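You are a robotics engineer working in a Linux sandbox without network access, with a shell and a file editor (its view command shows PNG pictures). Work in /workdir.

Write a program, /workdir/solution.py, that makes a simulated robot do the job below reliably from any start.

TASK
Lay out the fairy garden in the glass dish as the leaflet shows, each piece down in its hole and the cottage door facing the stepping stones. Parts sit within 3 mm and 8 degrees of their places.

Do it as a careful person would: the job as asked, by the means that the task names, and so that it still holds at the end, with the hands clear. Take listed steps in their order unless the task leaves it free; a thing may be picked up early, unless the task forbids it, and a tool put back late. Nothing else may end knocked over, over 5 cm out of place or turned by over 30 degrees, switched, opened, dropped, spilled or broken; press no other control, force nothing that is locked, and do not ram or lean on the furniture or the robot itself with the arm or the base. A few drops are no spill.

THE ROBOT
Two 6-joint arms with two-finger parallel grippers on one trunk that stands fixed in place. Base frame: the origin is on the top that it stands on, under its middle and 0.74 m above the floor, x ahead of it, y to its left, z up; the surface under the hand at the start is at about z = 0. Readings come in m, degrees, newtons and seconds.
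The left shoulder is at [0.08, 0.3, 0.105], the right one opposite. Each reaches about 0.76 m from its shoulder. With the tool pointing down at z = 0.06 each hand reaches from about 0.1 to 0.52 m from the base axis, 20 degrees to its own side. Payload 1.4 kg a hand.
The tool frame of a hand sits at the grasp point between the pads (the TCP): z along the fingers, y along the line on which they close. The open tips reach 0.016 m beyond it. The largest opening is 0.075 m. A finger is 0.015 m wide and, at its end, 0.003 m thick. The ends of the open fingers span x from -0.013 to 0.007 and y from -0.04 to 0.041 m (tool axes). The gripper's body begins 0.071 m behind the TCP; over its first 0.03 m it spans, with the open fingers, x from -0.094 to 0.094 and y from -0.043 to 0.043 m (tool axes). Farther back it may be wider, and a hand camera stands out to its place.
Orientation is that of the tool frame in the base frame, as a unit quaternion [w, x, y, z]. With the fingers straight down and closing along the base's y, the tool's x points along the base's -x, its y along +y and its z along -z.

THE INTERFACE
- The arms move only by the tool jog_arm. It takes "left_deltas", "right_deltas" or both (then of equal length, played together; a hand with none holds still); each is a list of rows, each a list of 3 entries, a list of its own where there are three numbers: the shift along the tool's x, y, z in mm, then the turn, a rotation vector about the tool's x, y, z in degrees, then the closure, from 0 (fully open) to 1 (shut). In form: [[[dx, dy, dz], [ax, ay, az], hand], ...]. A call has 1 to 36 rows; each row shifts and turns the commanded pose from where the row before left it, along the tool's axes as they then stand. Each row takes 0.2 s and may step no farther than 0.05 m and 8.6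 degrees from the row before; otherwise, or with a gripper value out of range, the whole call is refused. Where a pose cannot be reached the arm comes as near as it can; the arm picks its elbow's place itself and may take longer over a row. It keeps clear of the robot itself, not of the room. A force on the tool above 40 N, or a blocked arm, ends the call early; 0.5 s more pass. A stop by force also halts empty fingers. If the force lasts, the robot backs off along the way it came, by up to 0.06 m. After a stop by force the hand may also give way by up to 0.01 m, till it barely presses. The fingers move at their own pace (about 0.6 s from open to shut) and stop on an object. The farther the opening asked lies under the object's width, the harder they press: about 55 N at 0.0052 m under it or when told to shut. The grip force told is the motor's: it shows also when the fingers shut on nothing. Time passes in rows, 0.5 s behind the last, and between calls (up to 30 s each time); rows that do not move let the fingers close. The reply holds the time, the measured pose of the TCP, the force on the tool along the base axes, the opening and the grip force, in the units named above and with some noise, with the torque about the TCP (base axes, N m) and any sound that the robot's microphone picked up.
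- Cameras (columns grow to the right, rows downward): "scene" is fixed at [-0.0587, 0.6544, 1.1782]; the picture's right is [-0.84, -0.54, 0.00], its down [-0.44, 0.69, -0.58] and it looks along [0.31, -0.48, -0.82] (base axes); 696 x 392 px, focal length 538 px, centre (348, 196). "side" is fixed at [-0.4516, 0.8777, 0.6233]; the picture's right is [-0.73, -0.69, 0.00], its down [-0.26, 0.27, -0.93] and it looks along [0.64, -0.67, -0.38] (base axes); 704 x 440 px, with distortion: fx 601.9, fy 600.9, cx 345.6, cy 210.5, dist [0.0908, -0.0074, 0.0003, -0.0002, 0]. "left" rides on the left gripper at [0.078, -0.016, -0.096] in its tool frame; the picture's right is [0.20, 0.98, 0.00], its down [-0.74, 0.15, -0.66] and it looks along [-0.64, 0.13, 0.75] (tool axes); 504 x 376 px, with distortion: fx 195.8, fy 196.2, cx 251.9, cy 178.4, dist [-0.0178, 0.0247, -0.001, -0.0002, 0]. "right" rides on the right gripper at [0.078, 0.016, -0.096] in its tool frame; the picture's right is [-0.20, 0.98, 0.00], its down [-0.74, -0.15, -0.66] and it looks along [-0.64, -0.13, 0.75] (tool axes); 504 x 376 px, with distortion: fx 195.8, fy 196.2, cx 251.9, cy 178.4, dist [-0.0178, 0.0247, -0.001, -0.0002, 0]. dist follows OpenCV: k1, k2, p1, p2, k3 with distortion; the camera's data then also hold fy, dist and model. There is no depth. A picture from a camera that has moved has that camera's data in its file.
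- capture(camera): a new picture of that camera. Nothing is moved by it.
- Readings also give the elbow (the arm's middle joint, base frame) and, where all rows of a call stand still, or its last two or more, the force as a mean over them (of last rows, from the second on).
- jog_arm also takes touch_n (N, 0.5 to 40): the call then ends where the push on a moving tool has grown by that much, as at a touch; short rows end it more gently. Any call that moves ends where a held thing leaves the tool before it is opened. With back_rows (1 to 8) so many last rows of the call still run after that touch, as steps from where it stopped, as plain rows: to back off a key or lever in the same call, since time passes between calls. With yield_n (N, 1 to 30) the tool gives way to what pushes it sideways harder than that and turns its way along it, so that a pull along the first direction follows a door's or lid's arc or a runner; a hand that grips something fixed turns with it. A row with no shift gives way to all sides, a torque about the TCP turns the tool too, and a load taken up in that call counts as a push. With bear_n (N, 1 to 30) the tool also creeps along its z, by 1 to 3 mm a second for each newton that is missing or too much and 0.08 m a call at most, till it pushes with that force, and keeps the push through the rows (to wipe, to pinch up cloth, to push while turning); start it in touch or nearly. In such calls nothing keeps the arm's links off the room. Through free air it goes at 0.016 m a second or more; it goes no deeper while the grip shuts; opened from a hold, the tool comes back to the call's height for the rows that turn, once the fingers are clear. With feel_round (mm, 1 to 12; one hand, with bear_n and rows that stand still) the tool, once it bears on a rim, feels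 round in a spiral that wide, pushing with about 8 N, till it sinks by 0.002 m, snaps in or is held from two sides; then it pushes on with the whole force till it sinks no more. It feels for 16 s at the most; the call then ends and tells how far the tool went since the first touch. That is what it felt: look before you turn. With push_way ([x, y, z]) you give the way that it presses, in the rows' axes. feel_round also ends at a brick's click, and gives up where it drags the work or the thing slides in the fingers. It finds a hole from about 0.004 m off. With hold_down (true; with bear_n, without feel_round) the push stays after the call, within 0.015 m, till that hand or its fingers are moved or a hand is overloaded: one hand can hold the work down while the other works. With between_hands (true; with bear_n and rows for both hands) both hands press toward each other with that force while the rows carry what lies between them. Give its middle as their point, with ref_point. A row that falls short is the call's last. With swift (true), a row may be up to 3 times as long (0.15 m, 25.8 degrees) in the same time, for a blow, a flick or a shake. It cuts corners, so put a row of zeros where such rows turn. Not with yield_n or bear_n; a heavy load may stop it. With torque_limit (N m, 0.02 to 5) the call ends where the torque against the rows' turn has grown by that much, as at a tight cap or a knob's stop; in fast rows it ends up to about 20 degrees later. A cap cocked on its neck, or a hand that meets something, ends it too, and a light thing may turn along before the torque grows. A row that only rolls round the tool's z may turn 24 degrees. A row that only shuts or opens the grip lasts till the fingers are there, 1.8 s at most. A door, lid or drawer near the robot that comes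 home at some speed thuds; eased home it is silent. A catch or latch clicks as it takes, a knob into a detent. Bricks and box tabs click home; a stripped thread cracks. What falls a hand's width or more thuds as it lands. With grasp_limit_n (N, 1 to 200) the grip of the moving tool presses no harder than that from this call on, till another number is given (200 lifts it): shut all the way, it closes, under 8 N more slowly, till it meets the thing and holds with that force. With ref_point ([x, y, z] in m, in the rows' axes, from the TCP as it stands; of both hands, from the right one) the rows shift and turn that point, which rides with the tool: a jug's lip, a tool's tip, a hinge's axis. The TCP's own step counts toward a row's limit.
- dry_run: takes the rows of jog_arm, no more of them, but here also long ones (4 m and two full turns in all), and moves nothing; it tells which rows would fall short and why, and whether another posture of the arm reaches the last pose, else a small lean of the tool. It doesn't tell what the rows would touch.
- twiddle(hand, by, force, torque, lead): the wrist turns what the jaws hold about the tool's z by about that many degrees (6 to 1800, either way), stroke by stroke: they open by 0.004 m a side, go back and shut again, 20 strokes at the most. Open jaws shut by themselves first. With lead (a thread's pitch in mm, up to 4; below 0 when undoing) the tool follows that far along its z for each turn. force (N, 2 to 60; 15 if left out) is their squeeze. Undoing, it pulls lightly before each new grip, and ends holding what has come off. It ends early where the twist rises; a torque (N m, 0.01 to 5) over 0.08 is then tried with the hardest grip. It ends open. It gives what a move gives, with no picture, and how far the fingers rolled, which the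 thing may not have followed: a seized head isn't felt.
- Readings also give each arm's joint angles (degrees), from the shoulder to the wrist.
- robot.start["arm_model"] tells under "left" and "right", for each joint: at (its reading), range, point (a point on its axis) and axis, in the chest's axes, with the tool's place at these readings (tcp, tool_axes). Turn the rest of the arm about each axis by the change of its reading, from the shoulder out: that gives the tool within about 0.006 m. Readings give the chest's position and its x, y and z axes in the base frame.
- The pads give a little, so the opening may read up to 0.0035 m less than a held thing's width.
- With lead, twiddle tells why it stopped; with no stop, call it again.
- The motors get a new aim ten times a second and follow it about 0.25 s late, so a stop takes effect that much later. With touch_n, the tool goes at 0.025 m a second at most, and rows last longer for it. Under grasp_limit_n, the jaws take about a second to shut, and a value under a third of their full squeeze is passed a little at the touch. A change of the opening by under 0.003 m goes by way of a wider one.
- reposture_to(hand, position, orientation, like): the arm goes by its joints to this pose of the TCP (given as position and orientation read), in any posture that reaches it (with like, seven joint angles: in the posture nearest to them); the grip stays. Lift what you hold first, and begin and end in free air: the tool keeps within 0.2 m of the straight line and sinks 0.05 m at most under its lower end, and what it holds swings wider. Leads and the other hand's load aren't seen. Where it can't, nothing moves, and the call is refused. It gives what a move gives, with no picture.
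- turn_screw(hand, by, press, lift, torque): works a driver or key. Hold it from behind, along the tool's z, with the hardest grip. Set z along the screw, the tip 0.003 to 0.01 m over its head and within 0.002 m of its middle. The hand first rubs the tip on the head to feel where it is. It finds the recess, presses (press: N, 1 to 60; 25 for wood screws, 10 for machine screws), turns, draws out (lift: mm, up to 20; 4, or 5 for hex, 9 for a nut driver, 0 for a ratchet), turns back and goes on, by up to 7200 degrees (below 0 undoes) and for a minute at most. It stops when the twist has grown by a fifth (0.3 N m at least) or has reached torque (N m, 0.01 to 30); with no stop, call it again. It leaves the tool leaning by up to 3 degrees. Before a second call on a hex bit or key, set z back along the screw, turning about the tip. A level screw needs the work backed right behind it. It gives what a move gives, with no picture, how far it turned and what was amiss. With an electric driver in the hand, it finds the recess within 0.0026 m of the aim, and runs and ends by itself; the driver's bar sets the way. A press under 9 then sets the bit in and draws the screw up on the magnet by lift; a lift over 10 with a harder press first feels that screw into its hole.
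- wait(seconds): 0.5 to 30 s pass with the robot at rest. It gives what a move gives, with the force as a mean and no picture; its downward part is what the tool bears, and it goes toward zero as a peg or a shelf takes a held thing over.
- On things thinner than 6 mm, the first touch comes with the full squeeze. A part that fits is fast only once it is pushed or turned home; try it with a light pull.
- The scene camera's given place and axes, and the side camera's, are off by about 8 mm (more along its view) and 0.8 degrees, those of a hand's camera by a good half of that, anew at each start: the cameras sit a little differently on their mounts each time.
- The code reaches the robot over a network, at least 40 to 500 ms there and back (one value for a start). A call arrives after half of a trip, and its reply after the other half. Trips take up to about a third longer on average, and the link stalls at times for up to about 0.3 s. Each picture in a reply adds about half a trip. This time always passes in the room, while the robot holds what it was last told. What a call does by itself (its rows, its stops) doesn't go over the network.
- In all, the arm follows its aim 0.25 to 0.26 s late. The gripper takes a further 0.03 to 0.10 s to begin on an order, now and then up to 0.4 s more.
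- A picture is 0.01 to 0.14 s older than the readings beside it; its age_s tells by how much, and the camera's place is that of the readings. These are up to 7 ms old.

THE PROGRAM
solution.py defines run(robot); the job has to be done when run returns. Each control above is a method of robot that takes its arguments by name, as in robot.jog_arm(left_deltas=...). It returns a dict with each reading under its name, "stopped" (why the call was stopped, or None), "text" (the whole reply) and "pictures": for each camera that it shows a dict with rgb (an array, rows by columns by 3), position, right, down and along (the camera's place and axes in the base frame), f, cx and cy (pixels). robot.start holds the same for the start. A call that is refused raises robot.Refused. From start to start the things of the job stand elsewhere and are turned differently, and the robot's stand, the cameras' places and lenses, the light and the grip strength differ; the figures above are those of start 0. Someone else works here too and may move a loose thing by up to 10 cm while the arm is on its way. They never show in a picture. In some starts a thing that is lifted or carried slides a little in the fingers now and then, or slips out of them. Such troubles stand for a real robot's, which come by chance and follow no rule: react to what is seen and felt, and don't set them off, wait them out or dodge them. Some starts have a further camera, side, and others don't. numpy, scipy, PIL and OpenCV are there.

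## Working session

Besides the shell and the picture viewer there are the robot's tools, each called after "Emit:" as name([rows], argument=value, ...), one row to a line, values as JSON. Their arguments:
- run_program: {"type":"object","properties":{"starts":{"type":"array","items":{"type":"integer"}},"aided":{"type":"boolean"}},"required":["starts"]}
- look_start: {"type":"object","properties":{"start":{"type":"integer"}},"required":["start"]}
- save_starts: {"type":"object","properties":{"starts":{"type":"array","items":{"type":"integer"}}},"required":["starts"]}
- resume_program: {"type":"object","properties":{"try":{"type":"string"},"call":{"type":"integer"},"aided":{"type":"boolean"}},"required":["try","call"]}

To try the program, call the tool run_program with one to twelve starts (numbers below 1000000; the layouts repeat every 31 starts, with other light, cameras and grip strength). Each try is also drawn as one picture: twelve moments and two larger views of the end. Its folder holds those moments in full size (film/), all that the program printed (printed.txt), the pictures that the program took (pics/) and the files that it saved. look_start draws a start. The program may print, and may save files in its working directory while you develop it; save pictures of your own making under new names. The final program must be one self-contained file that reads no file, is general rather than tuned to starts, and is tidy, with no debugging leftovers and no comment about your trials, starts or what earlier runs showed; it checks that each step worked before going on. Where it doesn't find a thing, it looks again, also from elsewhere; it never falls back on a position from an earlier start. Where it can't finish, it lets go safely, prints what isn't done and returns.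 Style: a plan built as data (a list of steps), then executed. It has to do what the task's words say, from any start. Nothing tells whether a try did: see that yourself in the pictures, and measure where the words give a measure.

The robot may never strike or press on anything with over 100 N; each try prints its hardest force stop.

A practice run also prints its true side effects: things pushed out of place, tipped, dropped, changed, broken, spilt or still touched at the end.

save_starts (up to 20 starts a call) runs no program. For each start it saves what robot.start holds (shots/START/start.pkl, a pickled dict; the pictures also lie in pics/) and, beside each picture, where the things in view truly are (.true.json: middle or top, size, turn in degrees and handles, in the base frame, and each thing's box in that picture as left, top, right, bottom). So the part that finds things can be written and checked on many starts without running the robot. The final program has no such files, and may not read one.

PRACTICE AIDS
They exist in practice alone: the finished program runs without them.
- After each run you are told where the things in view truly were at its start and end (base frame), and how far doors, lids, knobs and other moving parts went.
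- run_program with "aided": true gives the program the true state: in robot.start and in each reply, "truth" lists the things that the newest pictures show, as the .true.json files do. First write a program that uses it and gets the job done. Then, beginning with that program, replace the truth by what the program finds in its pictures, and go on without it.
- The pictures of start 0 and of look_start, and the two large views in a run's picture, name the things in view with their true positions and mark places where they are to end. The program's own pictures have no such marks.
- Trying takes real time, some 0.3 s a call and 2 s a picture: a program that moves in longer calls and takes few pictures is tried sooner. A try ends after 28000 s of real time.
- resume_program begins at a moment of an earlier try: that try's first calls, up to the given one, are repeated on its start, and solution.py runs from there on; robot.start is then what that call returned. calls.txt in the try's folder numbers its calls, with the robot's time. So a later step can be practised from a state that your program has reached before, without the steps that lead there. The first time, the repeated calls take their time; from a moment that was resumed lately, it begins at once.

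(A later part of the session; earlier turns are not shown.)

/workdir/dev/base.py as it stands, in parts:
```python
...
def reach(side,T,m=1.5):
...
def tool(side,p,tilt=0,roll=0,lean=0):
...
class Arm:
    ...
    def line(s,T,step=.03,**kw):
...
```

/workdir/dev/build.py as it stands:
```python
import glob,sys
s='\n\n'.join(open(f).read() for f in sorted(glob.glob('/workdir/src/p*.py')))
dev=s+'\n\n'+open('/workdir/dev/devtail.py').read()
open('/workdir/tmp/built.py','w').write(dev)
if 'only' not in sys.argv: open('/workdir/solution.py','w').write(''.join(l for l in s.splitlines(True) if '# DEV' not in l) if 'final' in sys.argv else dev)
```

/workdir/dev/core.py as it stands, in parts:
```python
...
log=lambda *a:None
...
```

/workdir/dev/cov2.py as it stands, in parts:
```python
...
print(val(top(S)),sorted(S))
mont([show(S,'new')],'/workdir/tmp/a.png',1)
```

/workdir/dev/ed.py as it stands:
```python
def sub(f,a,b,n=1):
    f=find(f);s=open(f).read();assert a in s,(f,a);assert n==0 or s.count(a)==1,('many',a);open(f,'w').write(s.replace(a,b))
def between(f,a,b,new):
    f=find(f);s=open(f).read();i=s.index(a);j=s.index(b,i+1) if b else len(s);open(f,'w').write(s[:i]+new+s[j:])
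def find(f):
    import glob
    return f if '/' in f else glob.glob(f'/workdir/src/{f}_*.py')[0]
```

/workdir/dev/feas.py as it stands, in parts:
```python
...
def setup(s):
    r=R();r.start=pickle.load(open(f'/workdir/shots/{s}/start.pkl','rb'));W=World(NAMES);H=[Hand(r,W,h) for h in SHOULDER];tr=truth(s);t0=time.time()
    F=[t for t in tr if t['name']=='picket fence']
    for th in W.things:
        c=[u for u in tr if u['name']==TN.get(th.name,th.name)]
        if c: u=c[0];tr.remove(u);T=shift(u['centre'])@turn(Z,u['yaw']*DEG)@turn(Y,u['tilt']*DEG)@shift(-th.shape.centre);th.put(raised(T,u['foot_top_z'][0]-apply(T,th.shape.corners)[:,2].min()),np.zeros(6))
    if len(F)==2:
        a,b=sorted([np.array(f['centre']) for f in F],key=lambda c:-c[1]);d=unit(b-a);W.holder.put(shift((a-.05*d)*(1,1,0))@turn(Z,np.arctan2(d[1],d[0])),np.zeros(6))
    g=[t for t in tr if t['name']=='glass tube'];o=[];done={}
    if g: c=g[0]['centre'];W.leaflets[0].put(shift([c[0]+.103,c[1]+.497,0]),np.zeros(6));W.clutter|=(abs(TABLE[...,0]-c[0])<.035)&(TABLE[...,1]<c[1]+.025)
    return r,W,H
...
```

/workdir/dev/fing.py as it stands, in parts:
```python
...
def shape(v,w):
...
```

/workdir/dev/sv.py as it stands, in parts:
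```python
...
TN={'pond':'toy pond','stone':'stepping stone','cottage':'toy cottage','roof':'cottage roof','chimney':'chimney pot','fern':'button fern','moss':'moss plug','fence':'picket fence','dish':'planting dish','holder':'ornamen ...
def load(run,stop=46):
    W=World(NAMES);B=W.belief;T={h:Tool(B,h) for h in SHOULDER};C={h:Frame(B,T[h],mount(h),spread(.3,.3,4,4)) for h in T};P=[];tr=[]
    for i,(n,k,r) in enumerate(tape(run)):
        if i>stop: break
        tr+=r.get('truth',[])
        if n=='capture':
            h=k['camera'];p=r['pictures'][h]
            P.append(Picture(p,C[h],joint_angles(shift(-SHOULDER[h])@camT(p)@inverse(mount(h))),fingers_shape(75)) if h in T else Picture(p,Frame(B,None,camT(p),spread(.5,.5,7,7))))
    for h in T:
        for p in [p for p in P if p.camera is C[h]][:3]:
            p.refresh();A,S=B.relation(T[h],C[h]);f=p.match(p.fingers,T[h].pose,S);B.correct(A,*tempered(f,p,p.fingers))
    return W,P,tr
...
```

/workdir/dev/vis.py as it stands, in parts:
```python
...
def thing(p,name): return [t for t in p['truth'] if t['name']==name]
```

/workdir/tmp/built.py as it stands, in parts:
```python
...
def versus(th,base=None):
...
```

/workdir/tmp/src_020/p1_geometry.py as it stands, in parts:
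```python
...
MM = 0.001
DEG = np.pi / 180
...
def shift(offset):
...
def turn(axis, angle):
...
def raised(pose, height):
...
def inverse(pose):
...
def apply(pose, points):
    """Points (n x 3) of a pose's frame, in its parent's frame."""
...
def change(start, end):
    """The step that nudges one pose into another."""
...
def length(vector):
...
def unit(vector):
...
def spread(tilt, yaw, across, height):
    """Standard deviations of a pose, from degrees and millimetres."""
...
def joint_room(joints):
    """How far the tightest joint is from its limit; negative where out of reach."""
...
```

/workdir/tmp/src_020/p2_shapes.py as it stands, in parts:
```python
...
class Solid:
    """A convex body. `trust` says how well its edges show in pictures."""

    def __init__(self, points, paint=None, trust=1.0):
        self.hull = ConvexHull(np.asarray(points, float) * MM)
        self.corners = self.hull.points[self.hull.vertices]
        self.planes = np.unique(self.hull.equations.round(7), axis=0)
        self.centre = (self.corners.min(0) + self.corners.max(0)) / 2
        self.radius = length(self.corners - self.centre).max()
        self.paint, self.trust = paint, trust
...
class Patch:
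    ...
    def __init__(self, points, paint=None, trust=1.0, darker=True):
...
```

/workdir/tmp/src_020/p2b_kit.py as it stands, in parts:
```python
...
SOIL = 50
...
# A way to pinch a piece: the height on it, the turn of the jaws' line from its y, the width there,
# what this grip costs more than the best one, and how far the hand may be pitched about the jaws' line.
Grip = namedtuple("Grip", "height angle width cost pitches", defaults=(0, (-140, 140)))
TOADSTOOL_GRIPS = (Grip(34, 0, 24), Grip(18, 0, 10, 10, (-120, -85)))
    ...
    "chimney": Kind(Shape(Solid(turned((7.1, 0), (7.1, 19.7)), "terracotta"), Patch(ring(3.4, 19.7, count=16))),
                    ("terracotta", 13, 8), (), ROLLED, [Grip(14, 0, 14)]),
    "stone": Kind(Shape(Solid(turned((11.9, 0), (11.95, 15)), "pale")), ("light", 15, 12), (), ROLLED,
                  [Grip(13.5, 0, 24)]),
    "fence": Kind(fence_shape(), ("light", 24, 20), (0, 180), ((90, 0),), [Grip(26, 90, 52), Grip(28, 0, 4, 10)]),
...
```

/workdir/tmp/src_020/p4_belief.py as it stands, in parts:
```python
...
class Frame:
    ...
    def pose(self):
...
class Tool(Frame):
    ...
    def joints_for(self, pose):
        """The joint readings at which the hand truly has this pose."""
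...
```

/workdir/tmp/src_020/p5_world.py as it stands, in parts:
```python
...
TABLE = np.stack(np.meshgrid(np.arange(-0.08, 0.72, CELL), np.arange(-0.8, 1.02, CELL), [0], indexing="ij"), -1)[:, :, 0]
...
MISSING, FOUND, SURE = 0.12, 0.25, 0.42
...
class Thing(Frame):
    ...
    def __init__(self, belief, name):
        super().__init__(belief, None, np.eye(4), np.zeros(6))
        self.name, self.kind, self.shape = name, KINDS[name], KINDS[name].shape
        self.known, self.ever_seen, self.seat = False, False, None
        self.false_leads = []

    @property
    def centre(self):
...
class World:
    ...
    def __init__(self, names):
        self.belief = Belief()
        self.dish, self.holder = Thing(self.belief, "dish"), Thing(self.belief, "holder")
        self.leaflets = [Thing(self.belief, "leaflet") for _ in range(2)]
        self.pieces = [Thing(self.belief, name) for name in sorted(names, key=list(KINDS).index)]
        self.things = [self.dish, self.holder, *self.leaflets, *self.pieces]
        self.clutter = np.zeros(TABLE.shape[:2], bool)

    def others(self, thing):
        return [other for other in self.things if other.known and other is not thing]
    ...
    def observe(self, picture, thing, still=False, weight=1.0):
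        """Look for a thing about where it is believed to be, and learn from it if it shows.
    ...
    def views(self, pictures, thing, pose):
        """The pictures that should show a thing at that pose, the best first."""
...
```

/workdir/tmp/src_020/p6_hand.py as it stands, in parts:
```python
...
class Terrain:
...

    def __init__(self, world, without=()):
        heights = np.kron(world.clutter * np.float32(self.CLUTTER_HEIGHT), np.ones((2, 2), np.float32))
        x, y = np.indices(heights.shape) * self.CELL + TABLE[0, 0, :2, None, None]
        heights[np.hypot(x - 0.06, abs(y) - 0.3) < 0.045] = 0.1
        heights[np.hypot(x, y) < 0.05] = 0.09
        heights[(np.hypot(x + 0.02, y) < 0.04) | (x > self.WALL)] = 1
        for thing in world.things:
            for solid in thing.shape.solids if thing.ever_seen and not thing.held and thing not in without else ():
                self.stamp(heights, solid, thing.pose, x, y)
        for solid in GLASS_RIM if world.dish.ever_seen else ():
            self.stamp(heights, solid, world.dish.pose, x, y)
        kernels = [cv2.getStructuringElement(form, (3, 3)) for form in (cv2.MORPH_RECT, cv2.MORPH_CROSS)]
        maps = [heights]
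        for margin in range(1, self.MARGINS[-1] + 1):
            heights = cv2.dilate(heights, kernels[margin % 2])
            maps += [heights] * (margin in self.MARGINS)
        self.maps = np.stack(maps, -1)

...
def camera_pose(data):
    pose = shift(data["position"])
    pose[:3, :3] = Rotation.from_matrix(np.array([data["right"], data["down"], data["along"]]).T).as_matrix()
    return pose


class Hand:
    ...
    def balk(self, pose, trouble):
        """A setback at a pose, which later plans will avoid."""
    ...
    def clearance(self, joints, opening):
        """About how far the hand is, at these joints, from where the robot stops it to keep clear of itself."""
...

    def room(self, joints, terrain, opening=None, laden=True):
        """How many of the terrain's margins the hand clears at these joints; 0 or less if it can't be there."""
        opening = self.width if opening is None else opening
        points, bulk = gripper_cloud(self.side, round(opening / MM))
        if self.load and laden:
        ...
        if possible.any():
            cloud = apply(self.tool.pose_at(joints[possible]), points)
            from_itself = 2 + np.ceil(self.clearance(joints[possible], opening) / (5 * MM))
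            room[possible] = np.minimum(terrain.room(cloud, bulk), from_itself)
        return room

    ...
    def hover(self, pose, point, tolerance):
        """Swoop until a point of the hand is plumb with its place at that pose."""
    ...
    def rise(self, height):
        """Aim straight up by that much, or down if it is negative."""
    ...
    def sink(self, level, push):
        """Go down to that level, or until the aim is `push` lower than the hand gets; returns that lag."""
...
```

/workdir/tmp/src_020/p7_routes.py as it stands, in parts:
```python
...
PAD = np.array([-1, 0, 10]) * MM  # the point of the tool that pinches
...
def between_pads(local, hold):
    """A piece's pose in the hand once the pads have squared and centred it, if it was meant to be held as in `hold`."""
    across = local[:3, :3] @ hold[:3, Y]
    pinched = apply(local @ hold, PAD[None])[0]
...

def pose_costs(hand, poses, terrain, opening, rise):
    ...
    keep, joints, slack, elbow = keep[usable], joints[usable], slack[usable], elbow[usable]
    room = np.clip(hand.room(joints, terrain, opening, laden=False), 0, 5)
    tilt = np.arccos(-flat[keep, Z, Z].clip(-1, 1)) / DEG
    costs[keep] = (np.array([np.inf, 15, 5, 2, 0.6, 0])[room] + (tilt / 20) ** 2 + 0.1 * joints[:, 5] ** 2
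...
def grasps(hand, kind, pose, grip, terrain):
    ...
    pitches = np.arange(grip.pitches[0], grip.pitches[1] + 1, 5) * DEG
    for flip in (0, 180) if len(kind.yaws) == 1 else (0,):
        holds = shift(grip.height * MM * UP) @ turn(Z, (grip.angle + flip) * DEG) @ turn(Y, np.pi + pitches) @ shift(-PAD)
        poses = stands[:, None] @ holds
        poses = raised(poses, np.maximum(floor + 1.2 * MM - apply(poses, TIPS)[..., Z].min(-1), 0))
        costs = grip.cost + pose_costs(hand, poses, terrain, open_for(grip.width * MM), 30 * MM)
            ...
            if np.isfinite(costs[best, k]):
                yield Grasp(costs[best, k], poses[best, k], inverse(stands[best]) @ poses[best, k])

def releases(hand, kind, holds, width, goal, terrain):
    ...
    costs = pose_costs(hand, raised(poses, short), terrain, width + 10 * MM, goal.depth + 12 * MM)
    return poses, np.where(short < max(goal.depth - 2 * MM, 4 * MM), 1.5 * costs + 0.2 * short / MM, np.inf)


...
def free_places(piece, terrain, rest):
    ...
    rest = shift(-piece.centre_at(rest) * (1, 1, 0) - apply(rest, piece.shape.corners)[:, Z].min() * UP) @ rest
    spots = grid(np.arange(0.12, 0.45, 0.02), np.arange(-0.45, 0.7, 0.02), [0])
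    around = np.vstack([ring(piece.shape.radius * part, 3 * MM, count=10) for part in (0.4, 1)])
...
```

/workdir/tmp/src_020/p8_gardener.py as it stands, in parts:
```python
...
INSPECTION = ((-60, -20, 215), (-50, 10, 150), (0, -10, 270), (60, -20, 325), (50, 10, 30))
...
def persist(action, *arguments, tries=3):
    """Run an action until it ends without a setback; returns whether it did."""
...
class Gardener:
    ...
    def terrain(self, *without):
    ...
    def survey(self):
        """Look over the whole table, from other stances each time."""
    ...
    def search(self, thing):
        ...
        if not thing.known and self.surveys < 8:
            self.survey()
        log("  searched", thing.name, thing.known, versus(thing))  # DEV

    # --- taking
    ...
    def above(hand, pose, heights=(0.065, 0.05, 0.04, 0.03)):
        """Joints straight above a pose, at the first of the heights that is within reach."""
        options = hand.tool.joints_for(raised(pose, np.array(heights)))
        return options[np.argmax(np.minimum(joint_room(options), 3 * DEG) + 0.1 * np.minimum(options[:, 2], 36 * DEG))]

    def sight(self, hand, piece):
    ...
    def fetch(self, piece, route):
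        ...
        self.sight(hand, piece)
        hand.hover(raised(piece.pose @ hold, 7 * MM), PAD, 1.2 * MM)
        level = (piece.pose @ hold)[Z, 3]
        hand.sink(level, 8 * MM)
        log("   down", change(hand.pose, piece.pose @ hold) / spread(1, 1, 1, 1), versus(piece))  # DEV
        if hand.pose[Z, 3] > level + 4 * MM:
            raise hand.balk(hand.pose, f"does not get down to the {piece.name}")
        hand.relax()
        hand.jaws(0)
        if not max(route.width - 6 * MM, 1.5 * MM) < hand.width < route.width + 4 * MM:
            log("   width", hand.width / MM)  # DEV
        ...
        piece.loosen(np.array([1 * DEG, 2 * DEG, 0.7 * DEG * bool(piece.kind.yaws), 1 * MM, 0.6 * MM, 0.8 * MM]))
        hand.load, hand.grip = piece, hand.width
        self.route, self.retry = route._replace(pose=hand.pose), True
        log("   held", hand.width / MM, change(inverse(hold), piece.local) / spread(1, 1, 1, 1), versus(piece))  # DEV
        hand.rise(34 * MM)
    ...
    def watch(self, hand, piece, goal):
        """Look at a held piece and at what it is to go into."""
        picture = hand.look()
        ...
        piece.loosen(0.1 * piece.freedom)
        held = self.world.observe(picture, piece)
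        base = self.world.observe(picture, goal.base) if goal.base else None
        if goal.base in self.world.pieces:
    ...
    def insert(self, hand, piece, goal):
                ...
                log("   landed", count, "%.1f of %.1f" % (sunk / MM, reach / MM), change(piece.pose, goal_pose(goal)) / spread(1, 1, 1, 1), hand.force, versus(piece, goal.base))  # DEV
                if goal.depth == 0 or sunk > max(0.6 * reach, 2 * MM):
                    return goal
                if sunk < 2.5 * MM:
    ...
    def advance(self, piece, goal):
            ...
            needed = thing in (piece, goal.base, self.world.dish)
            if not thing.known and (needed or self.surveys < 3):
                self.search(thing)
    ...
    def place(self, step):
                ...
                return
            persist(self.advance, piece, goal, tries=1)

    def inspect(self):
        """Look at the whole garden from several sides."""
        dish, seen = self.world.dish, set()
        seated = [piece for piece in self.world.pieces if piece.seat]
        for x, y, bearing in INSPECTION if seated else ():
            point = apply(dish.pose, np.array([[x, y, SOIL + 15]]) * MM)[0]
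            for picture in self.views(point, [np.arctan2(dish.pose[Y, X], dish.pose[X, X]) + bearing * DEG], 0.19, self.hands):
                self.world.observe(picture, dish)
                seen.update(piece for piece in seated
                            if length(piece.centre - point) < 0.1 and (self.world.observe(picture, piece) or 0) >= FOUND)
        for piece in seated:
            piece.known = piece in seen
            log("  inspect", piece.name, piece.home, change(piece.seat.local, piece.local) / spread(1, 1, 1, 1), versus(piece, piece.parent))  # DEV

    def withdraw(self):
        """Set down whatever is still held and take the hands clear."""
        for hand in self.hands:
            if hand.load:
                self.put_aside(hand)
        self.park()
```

```bash
cd /workdir/dev; cat > edge.py <<'E'
import sys,pickle,numpy as np,cv2
ims=[]
for s in sys.argv[1:]:
    p=pickle.load(open(f'/workdir/shots/{s}/start.pkl','rb'))['pictures']['scene'];im=np.ascontiguousarray(p['rgb'][...,::-1])
    def pr(P):
        d=np.array(P)-p['position'];z=d@p['along'];return (int(p['cx']+p['f']*(d@p['right'])/z),int(p['cy']+p['f']*(d@p['down'])/z))
    for y,c in((.40,(0,0,255)),(.5,(0,255,0)),(-.45,(255,0,0))): cv2.line(im,pr((.1,y,0)),pr((.47,y,0)),c,1)
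    cv2.line(im,pr((.47,-.45,0)),pr((.47,.5,0)),(0,255,255),1)
    cv2.putText(im,s,(5,20),0,.7,(0,0,255),2);ims.append(cv2.resize(im,None,fx=.7,fy=.7,interpolation=cv2.INTER_AREA))
h=min(i.shape[0] for i in ims);w=min(i.shape[1] for i in ims);ims=[cv2.resize(i,(w,h)) for i in ims]
cv2.imwrite('/workdir/tmp/a.png',np.vstack([np.hstack(ims[k:k+3]) for k in range(0,len(ims),3)]))
E
python edge.py 18 2 8 27 12 16
```

```text
(no output)
```

View /workdir/tmp/a.png

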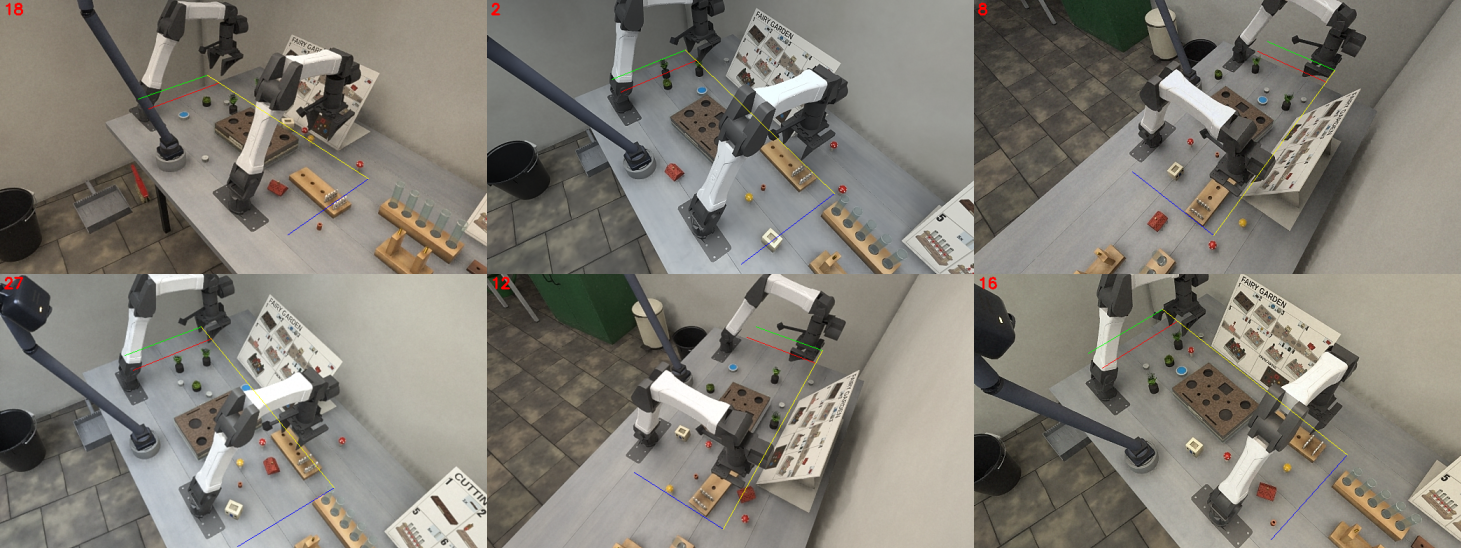

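```bash
cd /workdir/dev; grep -n "inspect\|Looking\|Not done\|searched" ../runs/020_start1/out.txt | cut -c1-150 | head -60; cat lg; cat dump.py; cat o3.py
```

```text
51:Looking for the stone.
53:129   searched stone True | err [ 1.9 -0.4 -0.5] tilt 0/0 foot 0.0
57:Looking for the stone.
59:148   searched stone True | err [ 2.4 -0.3 -0.5] tilt 0/0 foot 0.0
261:562   inspect pond True [-0.2 -0.0  0.8 -0.3  0.1 -0.6] | err [ 0.1  0.6 -0.6] tilt 0/0 foot 0.044
262:562   inspect roof True [ 0.2  2.4  0.2 -1.5  0.3  2.2] | err [-0.3  0.6  0.7] tilt 2/0 foot 0.076
263:562   inspect fern False [-0.1 -0.8 -0.0 -0.3 -0.1  0.1] | err [-0.0  0.4 -0.8] tilt 1/0 foot 0.034
264:562   inspect fern True [-0.2 -0.8 -0.1 -0.2  0.2  0.1] | err [ 1.5  0.5 -0.7] tilt 1/0 foot 0.034
265:562   inspect moss True [ 0.4 -0.7  0.0  0.2  0.2  0.1] | err [-1.1  0.7  0.2] tilt 1/0 foot 0.04
266:562   inspect red toadstool True [-0.3 -0.2  0.0 -0.4  0.1  0.8] | err [0.5 0.2 0.6] tilt 0/0 foot 0.036
267:562   inspect red toadstool True [ 0.1  0.2  0.1 -0.0 -0.1  0.2] | err [ 0.2 -0.1  0.1] tilt 0/0 foot 0.036
268:562   inspect yellow toadstool True [ 0.0 -0.3 -0.0 -0.4 -0.2  0.6] | err [0.3 0.8 0.4] tilt 0/0 foot 0.036
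269:562   inspect cottage True [-0.1 -0.1 -0.2  0.2 -0.4 -0.2] | err [ 0.1  0.0 -0.0] tilt 0/0 foot 0.042
270:562   inspect chimney True [ 0.6 -0.3  0.1 -0.5 -0.5 -0.1] | err [-0.2 -0.4  1.0] tilt 2/0 foot 0.106
271:562   inspect stone True [-0.2  0.3  0.1 -0.1  0.3 -0.2] | err [ 0.0  0.3 -0.6] tilt 0/0 foot 0.044
272:562   inspect stone True [-0.7  0.2  0.0 -0.5  0.5 -0.2] | err [ 0.6  0.4 -0.6] tilt 1/0 foot 0.044
273:562   inspect fence True [ 0.6 -0.4  0.1 -0.2 -0.3  0.5] | err [-0.3  0.6  0.1] tilt 1/0 foot 0.04
274:562   inspect fence False [-10.1  -0.5  -0.1   0.4  -5.8   3.3] | err [0.0 3.0 2.7] tilt 10/0 foot 0.04
275:Looking for the fern.
277:578   searched fern True | err [ 3.1 -1.7 -1.0] tilt 1/0 foot 0.034
295:623   inspect pond True [-0.2 -0.0  0.9 -0.4  0.2 -0.6] | err [ 0.2  0.5 -0.5] tilt 0/0 foot 0.044
296:623   inspect roof True [-0.1  2.6  0.0 -0.9  0.5  2.7] | err [0.2 1.0 0.3] tilt 1/0 foot 0.076
297:623   inspect fern False [ 0.1 -1.0  0.0 -0.9  0.1 -0.0] | err [ 0.7  0.1 -1.0] tilt 1/0 foot 0.034
298:623   inspect fern True [-0.2 -0.8 -0.1 -0.3  0.1  0.2] | err [ 1.6  0.5 -0.7] tilt 1/0 foot 0.034
299:623   inspect moss True [ 0.9 -0.9 -0.1  0.3  0.4  0.1] | err [-1.2  0.7  0.2] tilt 1/0 foot 0.04
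300:623   inspect red toadstool True [-0.2 -0.2  0.0 -0.4  0.2  1.0] | err [0.4 0.1 0.9] tilt 0/0 foot 0.036
301:623   inspect red toadstool True [ 0.1  0.3  0.1 -0.0 -0.1  0.4] | err [ 0.2 -0.2  0.2] tilt 0/0 foot 0.036
302:623   inspect yellow toadstool True [ 0.0 -0.2  0.1 -0.5 -0.2  0.6] | err [0.3 0.8 0.4] tilt 0/0 foot 0.036
303:623   inspect cottage True [ 1.1 -2.0  0.2  1.0  0.2 -1.1] | err [-0.0 -0.1 -1.0] tilt 2/0 foot 0.042
304:623   inspect chimney True [-2.4  1.1  0.1 -0.9 -0.3 -0.1] | err [ 0.5 -0.9  0.5] tilt 2/0 foot 0.106
305:623   inspect stone True [-0.2  0.3  0.1 -0.1  0.4 -0.1] | err [ 0.0  0.3 -0.5] tilt 0/0 foot 0.044
306:623   inspect stone True [-0.8  0.4  0.0 -0.5  0.6 -0.1] | err [ 0.5  0.3 -0.5] tilt 1/0 foot 0.044
307:623   inspect fence True [ 0.3 -0.3  0.1 -0.2 -0.4  0.6] | err [-0.3  0.6  0.2] tilt 0/0 foot 0.04
308:623   inspect fence True [ 0.0  0.3  0.2 -0.5  0.0  0.9] | err [0.3 0.4 0.5] tilt 0/0 foot 0.04
309:Looking for the fern.
311:639   searched fern True | err [ 3.3 -1.8 -1.1] tilt 1/0 foot 0.034
312:654   inspect pond True [-0.2 -0.0  1.0 -0.4  0.2 -0.6] | err [ 0.2  0.5 -0.5] tilt 0/0 foot 0.044
313:654   inspect roof True [-0.2  2.6  0.0 -0.9  0.5  2.8] | err [0.2 0.9 0.3] tilt 1/0 foot 0.076
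314:654   inspect fern False [ 0.2 -1.1  0.1 -1.2  0.2 -0.1] | err [ 0.9  0.0 -1.1] tilt 1/0 foot 0.034
315:654   inspect fern True [-0.2 -0.7 -0.1 -0.5 -0.0  0.3] | err [ 1.7  0.6 -0.6] tilt 1/0 foot 0.034
316:654   inspect moss True [ 0.9 -1.0 -0.1  0.3  0.3  0.1] | err [-1.2  0.8  0.2] tilt 1/0 foot 0.04
317:654   inspect red toadstool True [-0.2 -0.2 -0.0 -0.3  0.2  1.1] | err [0.4 0.1 0.9] tilt 0/0 foot 0.036
318:654   inspect red toadstool True [ 0.1  0.3  0.0 -0.0 -0.1  0.5] | err [ 0.2 -0.1  0.3] tilt 0/0 foot 0.036
319:654   inspect yellow toadstool True [ 0.1  0.1  0.1 -0.6 -0.1  0.7] | err [0.3 0.7 0.5] tilt 0/0 foot 0.036
320:654   inspect cottage False [ 0.9 -1.9  0.1  1.1  0.2 -1.1] | err [-0.1 -0.1 -1.0] tilt 2/0 foot 0.042
321:654   inspect chimney True [-2.1  0.9  0.1 -0.9 -0.3 -0.2] | err [ 0.5 -0.8  0.5] tilt 2/0 foot 0.106
322:654   inspect stone True [-0.1  0.4  0.1 -0.1  0.4 -0.0] | err [ 0.0  0.2 -0.5] tilt 0/0 foot 0.044
323:654   inspect stone True [-0.9  0.5  0.0 -0.5  0.6 -0.0] | err [ 0.5  0.3 -0.5] tilt 1/0 foot 0.044
324:654   inspect fence True [ 0.2 -0.3  0.1 -0.2 -0.4  0.6] | err [-0.3  0.6  0.2] tilt 0/0 foot 0.04
325:654   inspect fence True [ 0.1  0.2  0.2 -0.4  0.1  0.8] | err [0.2 0.4 0.5] tilt 0/0 foot 0.04
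326:Not done: the cottage is not in its place (cottage).
327:Not done: the fern is not in its place (right fern).
#!/bin/bash
# lg RUN from to [grep -v pattern]
awk -v a=$2 -v b=$3 '{if($1~/^[0-9]+$/)n=$1; if(n>=a&&n<=b)print}' /workdir/runs/$1/out.txt | uniq | grep -Ev "${4:-^$}" | sed -E 's/ +/ /g; s/\[ /[/g; s/-0\.0 /0 /g; s/([[ ])0\.0/\10/g' | cut -c1-${5:-170}
import sys,types,pickle,io,contextlib;sys.path.insert(0,'/workdir/dev')
from rec import *
for run in sys.argv[1:]:
    stop=None
    if ':' in run: run,stop=run.split(':');stop=int(stop)
    m=types.ModuleType('used');exec(compile(open(f'/workdir/runs/{run}/used.py').read(),'used','exec'),m.__dict__)
    R=Replay(run,stop);m._R[0]=R;out=[];pend=[]
    look,drive=m.Hand.look,m.Hand.drive
    def flush():
        for h,p,d in pend:
            p.refresh();d.update(cam=p.pose.copy(),tool=h.tool.pose.copy(),things=[(t.name,t.pose.copy(),t.known,t.seat.name if t.seat else None,t.held) for t in h.world.things]);out.append(d)
        pend.clear()
    def L(s):
        flush();p=look(s)
        if s.world.dish.known: pend.append((s,p,dict(run=run,call=R.n,data=R.last['pictures'][s.side],side=s.side,width=s.width,truth=R.last.get('truth'))))
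        return p
    def D(s,*a,**k): flush();return drive(s,*a,**k)
    m.Hand.look,m.Hand.drive=L,D
    try:
        with contextlib.redirect_stdout(io.StringIO()): m._run(R)
    except (End,Exception) as e: print(run,repr(e))
    pickle.dump(out,open(f'/workdir/tmp/ds_{run}.pkl','wb'));print(run,len(out))
# o3.py name h cols RUN:call,call ...   overlay of believed poses
from ds import *
name=sys.argv[1];h=int(sys.argv[2]);ims=[]
for a in sys.argv[4:]:
    run,calls=a.split(':');calls=list(map(int,calls.split(',')))
    for d in data(run+'.pkl'):
        if d['call'] in calls:
            p=pic(d);c=[(n,T) for n,T,k,_,_ in d['things'] if name in n];n,T=min(c,key=lambda x:length(origin(x[1])-origin(d['tool'])))
            ims.append(overlay(p,[(KINDS[n].shape,T,block(d,T))],h,max(1,round(240/(2*h))),text=f"{run[-2:]} {d['call']}"))
mont(ims,'/workdir/tmp/a.png',int(sys.argv[3]))
```

```bash
cd /workdir/dev; cat > /tmp/e.py <<'E'
from ed import *
# table edge
sub('p5','''        self.clutter = np.zeros(TABLE.shape[:2], bool)
''','''        self.clutter = np.zeros(TABLE.shape[:2], bool)
        self.table_end = 0.34  # how far to the left the table is known to go
''')
sub('p6','''    def __init__(self, world, without=()):
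''','''    def __init__(self, world, without=()):
        self.table_end = max(world.table_end, world.dish.centre[Y])
''')
sub('p7',"np.arange(-0.45, 0.7, 0.02), [0])","np.arange(-0.45, terrain.table_end, 0.02), [0])")
sub('p8','''        hand.load, hand.grip = piece, hand.width
''','''        hand.load, hand.grip = piece, hand.width
        self.world.table_end = max(self.world.table_end, piece.centre[Y])
''')
sub('p8','''                if goal.depth == 0 or sunk > max(0.6 * reach, 2 * MM):
''','''                if goal.depth == 0 and sunk > 10 * MM:
                    hand.rise(40 * MM)
                    raise hand.balk(hand.pose, f"feels no table under the {piece.name}")
                if goal.depth == 0 or sunk > max(0.6 * reach, 2 * MM):
''')
# grasp height
sub('p8','''        hand.hover(raised(piece.pose @ hold, 7 * MM), PAD, 1.2 * MM)
        level = (piece.pose @ hold)[Z, 3]
        hand.sink(level, 8 * MM)
        log("   down", change(hand.pose, piece.pose @ hold) / spread(1, 1, 1, 1), versus(piece))  # DEV
''','''        level = (piece.pose @ hold)[Z, 3]
        for _ in range(3):
            hand.hover(raised(piece.pose @ hold, 7 * MM), PAD, 1.2 * MM)
            hand.sink(level, 8 * MM)
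            log("   down", _, change(hand.pose, piece.pose @ hold) / spread(1, 1, 1, 1), versus(piece))  # DEV
            if hand.pose[Z, 3] > level - 1.1 * MM:
                break
''')
sub('p7','''    return poses, np.where(short < max(goal.depth - 2 * MM, 4 * MM), 1.5 * costs + 0.2 * short / MM, np.inf)
''','''    excess = (short - max(goal.depth - 2 * MM, 4 * MM)) / MM
    return poses, 1.5 * costs + 0.2 * short / MM + np.interp(excess, (-1, 0, 1.3), (0, 1, 40), right=np.inf)
''')
# clearance from the robot itself at raised poses
sub('p6','''    def room(self, joints, terrain, opening=None, laden=True):''','''    def leeway(self, joints, opening):
        """That clearance, counted like the terrain's margins."""
        return 2 + np.ceil(self.clearance(joints, opening) / (5 * MM)).astype(int)

    def room(self, joints, terrain, opening=None, laden=True):''')
sub('p6','''            from_itself = 2 + np.ceil(self.clearance(joints[possible], opening) / (5 * MM))
            room[possible] = np.minimum(terrain.room(cloud, bulk), from_itself)
''','''            room[possible] = np.minimum(terrain.room(cloud, bulk), self.leeway(joints[possible], opening))
''')
sub('p7','''    room = np.clip(hand.room(joints, terrain, opening, laden=False), 0, 5)
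''','''    room = np.minimum(hand.room(joints, terrain, opening, laden=False), hand.leeway(above[usable], opening)).clip(0, 5)
''')
sub('p8','''        """Joints straight above a pose, at the first of the heights that is within reach."""
        options = hand.tool.joints_for(raised(pose, np.array(heights)))
        return options[np.argmax(np.minimum(joint_room(options), 3 * DEG) + 0.1 * np.minimum(options[:, 2], 36 * DEG))]
''','''        """Joints straight above a pose, at the first of the heights that is within easy reach."""
        options = hand.tool.joints_for(raised(pose, np.array(heights)))
        return options[np.argmax(np.minimum(joint_room(options), 3 * DEG) + 0.1 * np.minimum(options[:, 2], 36 * DEG)
                                 + 5 * np.minimum(hand.clearance(options, hand.width), 12 * MM))]
''')
# leaned grips
sub('p2b','''# what this grip costs more than the best one, and how far the hand may be pitched about the jaws' line.
Grip = namedtuple("Grip", "height angle width cost pitches", defaults=(0, (-140, 140)))''','''# what this grip costs more than the best one, how far the hand may be pitched about the jaws' line,
# and the slant of that line, which the piece takes on as the pads square it.
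Grip = namedtuple("Grip", "height angle width cost pitches slant", defaults=(0, (-140, 140), 0))''')
sub('p2b','''ROLLED, [Grip(14, 0, 14)]),''','''ROLLED,
                    [Grip(14, 0, 14), Grip(15, 0, 14, 9, slant=15), Grip(15, 0, 14, 9, slant=-15)]),''')
sub('p2b','''[Grip(13.5, 0, 24)]),''','''[Grip(13.5, 0, 24), Grip(14, 0, 24, 12, slant=12), Grip(14, 0, 24, 12, slant=-12)]),''')
sub('p7',"across = local[:3, :3] @ hold[:3, Y]","across = local[:3, :3] @ unit(hold[:3, Y] * (1, 1, 0))")
sub('p7','''    for flip in (0, 180)''','''    slant = shift(PAD) @ turn(X, grip.slant * DEG) @ shift(-PAD)
    for flip in (0, 180)''')
sub('p7',"poses = stands[:, None] @ holds\n","poses = stands[:, None] @ holds @ slant\n")
sub('p7',"inverse(stands[best]) @ poses[best, k])","inverse(stands[best]) @ poses[best, k] @ inverse(slant))")
# inspection
between('p8','    def inspect(self):','    def withdraw(self):','''    def inspect(self):
        """Look at the whole garden from several sides, and again at each piece that leaves a doubt."""
        def look_at(point, *bearings):
            facing = np.arctan2(dish.pose[Y, X], dish.pose[X, X])
            for picture in self.views(point, facing + np.array(bearings) * DEG, 0.19, self.hands):
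                self.world.observe(picture, dish)
                for seated in scores:
                    score = self.world.observe(picture, seated) if length(seated.centre - point) < 0.1 else None
                    scores[seated] += [] if score is None else [score]

        dish = self.world.dish
        scores = {piece: [] for piece in self.world.pieces if piece.seat}
        for x, y, bearing in INSPECTION if scores else ():
            look_at(apply(dish.pose, np.array([[x, y, SOIL + 15]]) * MM)[0], bearing)
        for piece in scores:
            if not piece.home or max(scores[piece], default=0) < FOUND:
                look_at(piece.centre, 240, 0, 120)
            if scores[piece]:
                piece.known = max(scores[piece]) >= FOUND
            log("  inspect", piece.name, piece.home, len(scores[piece]), change(piece.seat.local, piece.local) / spread(1, 1, 1, 1), versus(piece, piece.parent))  # DEV

''')
# searches
sub('p5','''        self.false_leads = []
''','''        self.false_leads, self.vain_searches = [], 0
''')
sub('p8','''            self.survey()
        log("  searched"''','''            self.survey()
        thing.vain_searches = 0 if thing.known else thing.vain_searches + 1
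        log("  searched"''')
sub('p8','''            if not thing.known and (needed or self.surveys < 3):''','''            if not thing.known and (thing.vain_searches < 6 if needed else self.surveys < 3):''')
sub('p8','''            persist(self.advance, piece, goal, tries=1)
''','''            if not persist(self.advance, piece, goal, tries=1) and not piece.known and piece.vain_searches > 2:
                return
''')
E
PYTHONPATH=. python /tmp/e.py && python build.py && sed -i 's/def load(run,stop=46)/def load(run,stop=58)/' sv.py && cat core.py | head -20; (python feas.py 5 28 21 & python feas.py 17 18 29 & python feas.py 16 13 24; wait)
```

```text
import sys,pickle,time;sys.path.insert(0,'/workdir/dev')
log=lambda *a:None
import glob
for f in [g.split('/')[-1][:-3] for g in sorted(glob.glob('/workdir/src/p*.py'))]: exec(compile(open(f'/workdir/src/{f}.py').read(),f'/workdir/src/{f}.py','exec'))
from mont import mont
np.set_printoptions(precision=2,suppress=True,linewidth=170)
def camT(p):
    u,_,v=np.linalg.svd(np.array([p['right'],p['down'],p['along']]).T);T=shift(p['position']);T[:3,:3]=u@v;return T
def mount(h):
    R=np.array([[0.2022,-0.73864,-0.64306],[0.97934,0.15254,0.13272],[0,-0.65661,0.75423]]);T=shift([.0781,-.016,-.0967]);u,_,v=np.linalg.svd(R);T[:3,:3]=u@v
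    return T if h=='left' else np.diag([1,-1,1,1.])@T@np.diag([-1,1,1,1.])
def overlay(pic,items,h=45,k=4,centre=None,text=''):
    c=pic.project(apply(items[0][1],items[0][0].centre[None]) if centre is None else centre[None])[0].round()
    im=cv2.resize(cv2.getRectSubPix(pic.rgb,(2*h+1,2*h+1),tuple(c))[...,::-1],None,fx=k,fy=k,interpolation=cv2.INTER_CUBIC)
    for it in items:
        for u in pic.outline(it[0],it[1],it[2] if len(it)>2 else [])[0].pixel:
            v=((u-c+h+.5)*k).astype(int)
            if (v>=0).all() and (v<len(im)).all(): im[v[1],v[0]]=(255,255,0);im[v[1]-1,v[0]]=(255,0,255)
    if pic.joints is not None: im=im[::-1,::-1].copy()
    cv2.putText(im,text,(3,12),0,.42,(0,255,255),1);return im
16 3 s 
5 5 s chi:r25(12)
13 5 s cot:r0(8)l0(1) roo:l5(6) chi:? mos:l5(7)
28 3 s roo:r10(10)l5(1) red:r15(6)
17 10 s chi:r30(9) yel:r20(6) red:r0(9)l10(2) fen:r25w4(18)
24 4 s sto:l30(10)
18 3 s roo:r10(10)r5(0)
21 4 s cot:r5(8)l0(0)
29 2 s 
```

```bash
cd /workdir/dev; python - <<'E'
from ed import *
sub('p8',"held = self.world.observe(picture, piece)\n","held = self.world.observe(picture, piece, still=hand.grip < 6 * MM)\n")
sub('p8','''"""Look at a held piece and at what it is to go into."""''','''"""Look at a held piece and at what it is to go into. A flat piece shows only its edge, which tells little."""''')
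E
python build.py
```

```text
(no output)
```

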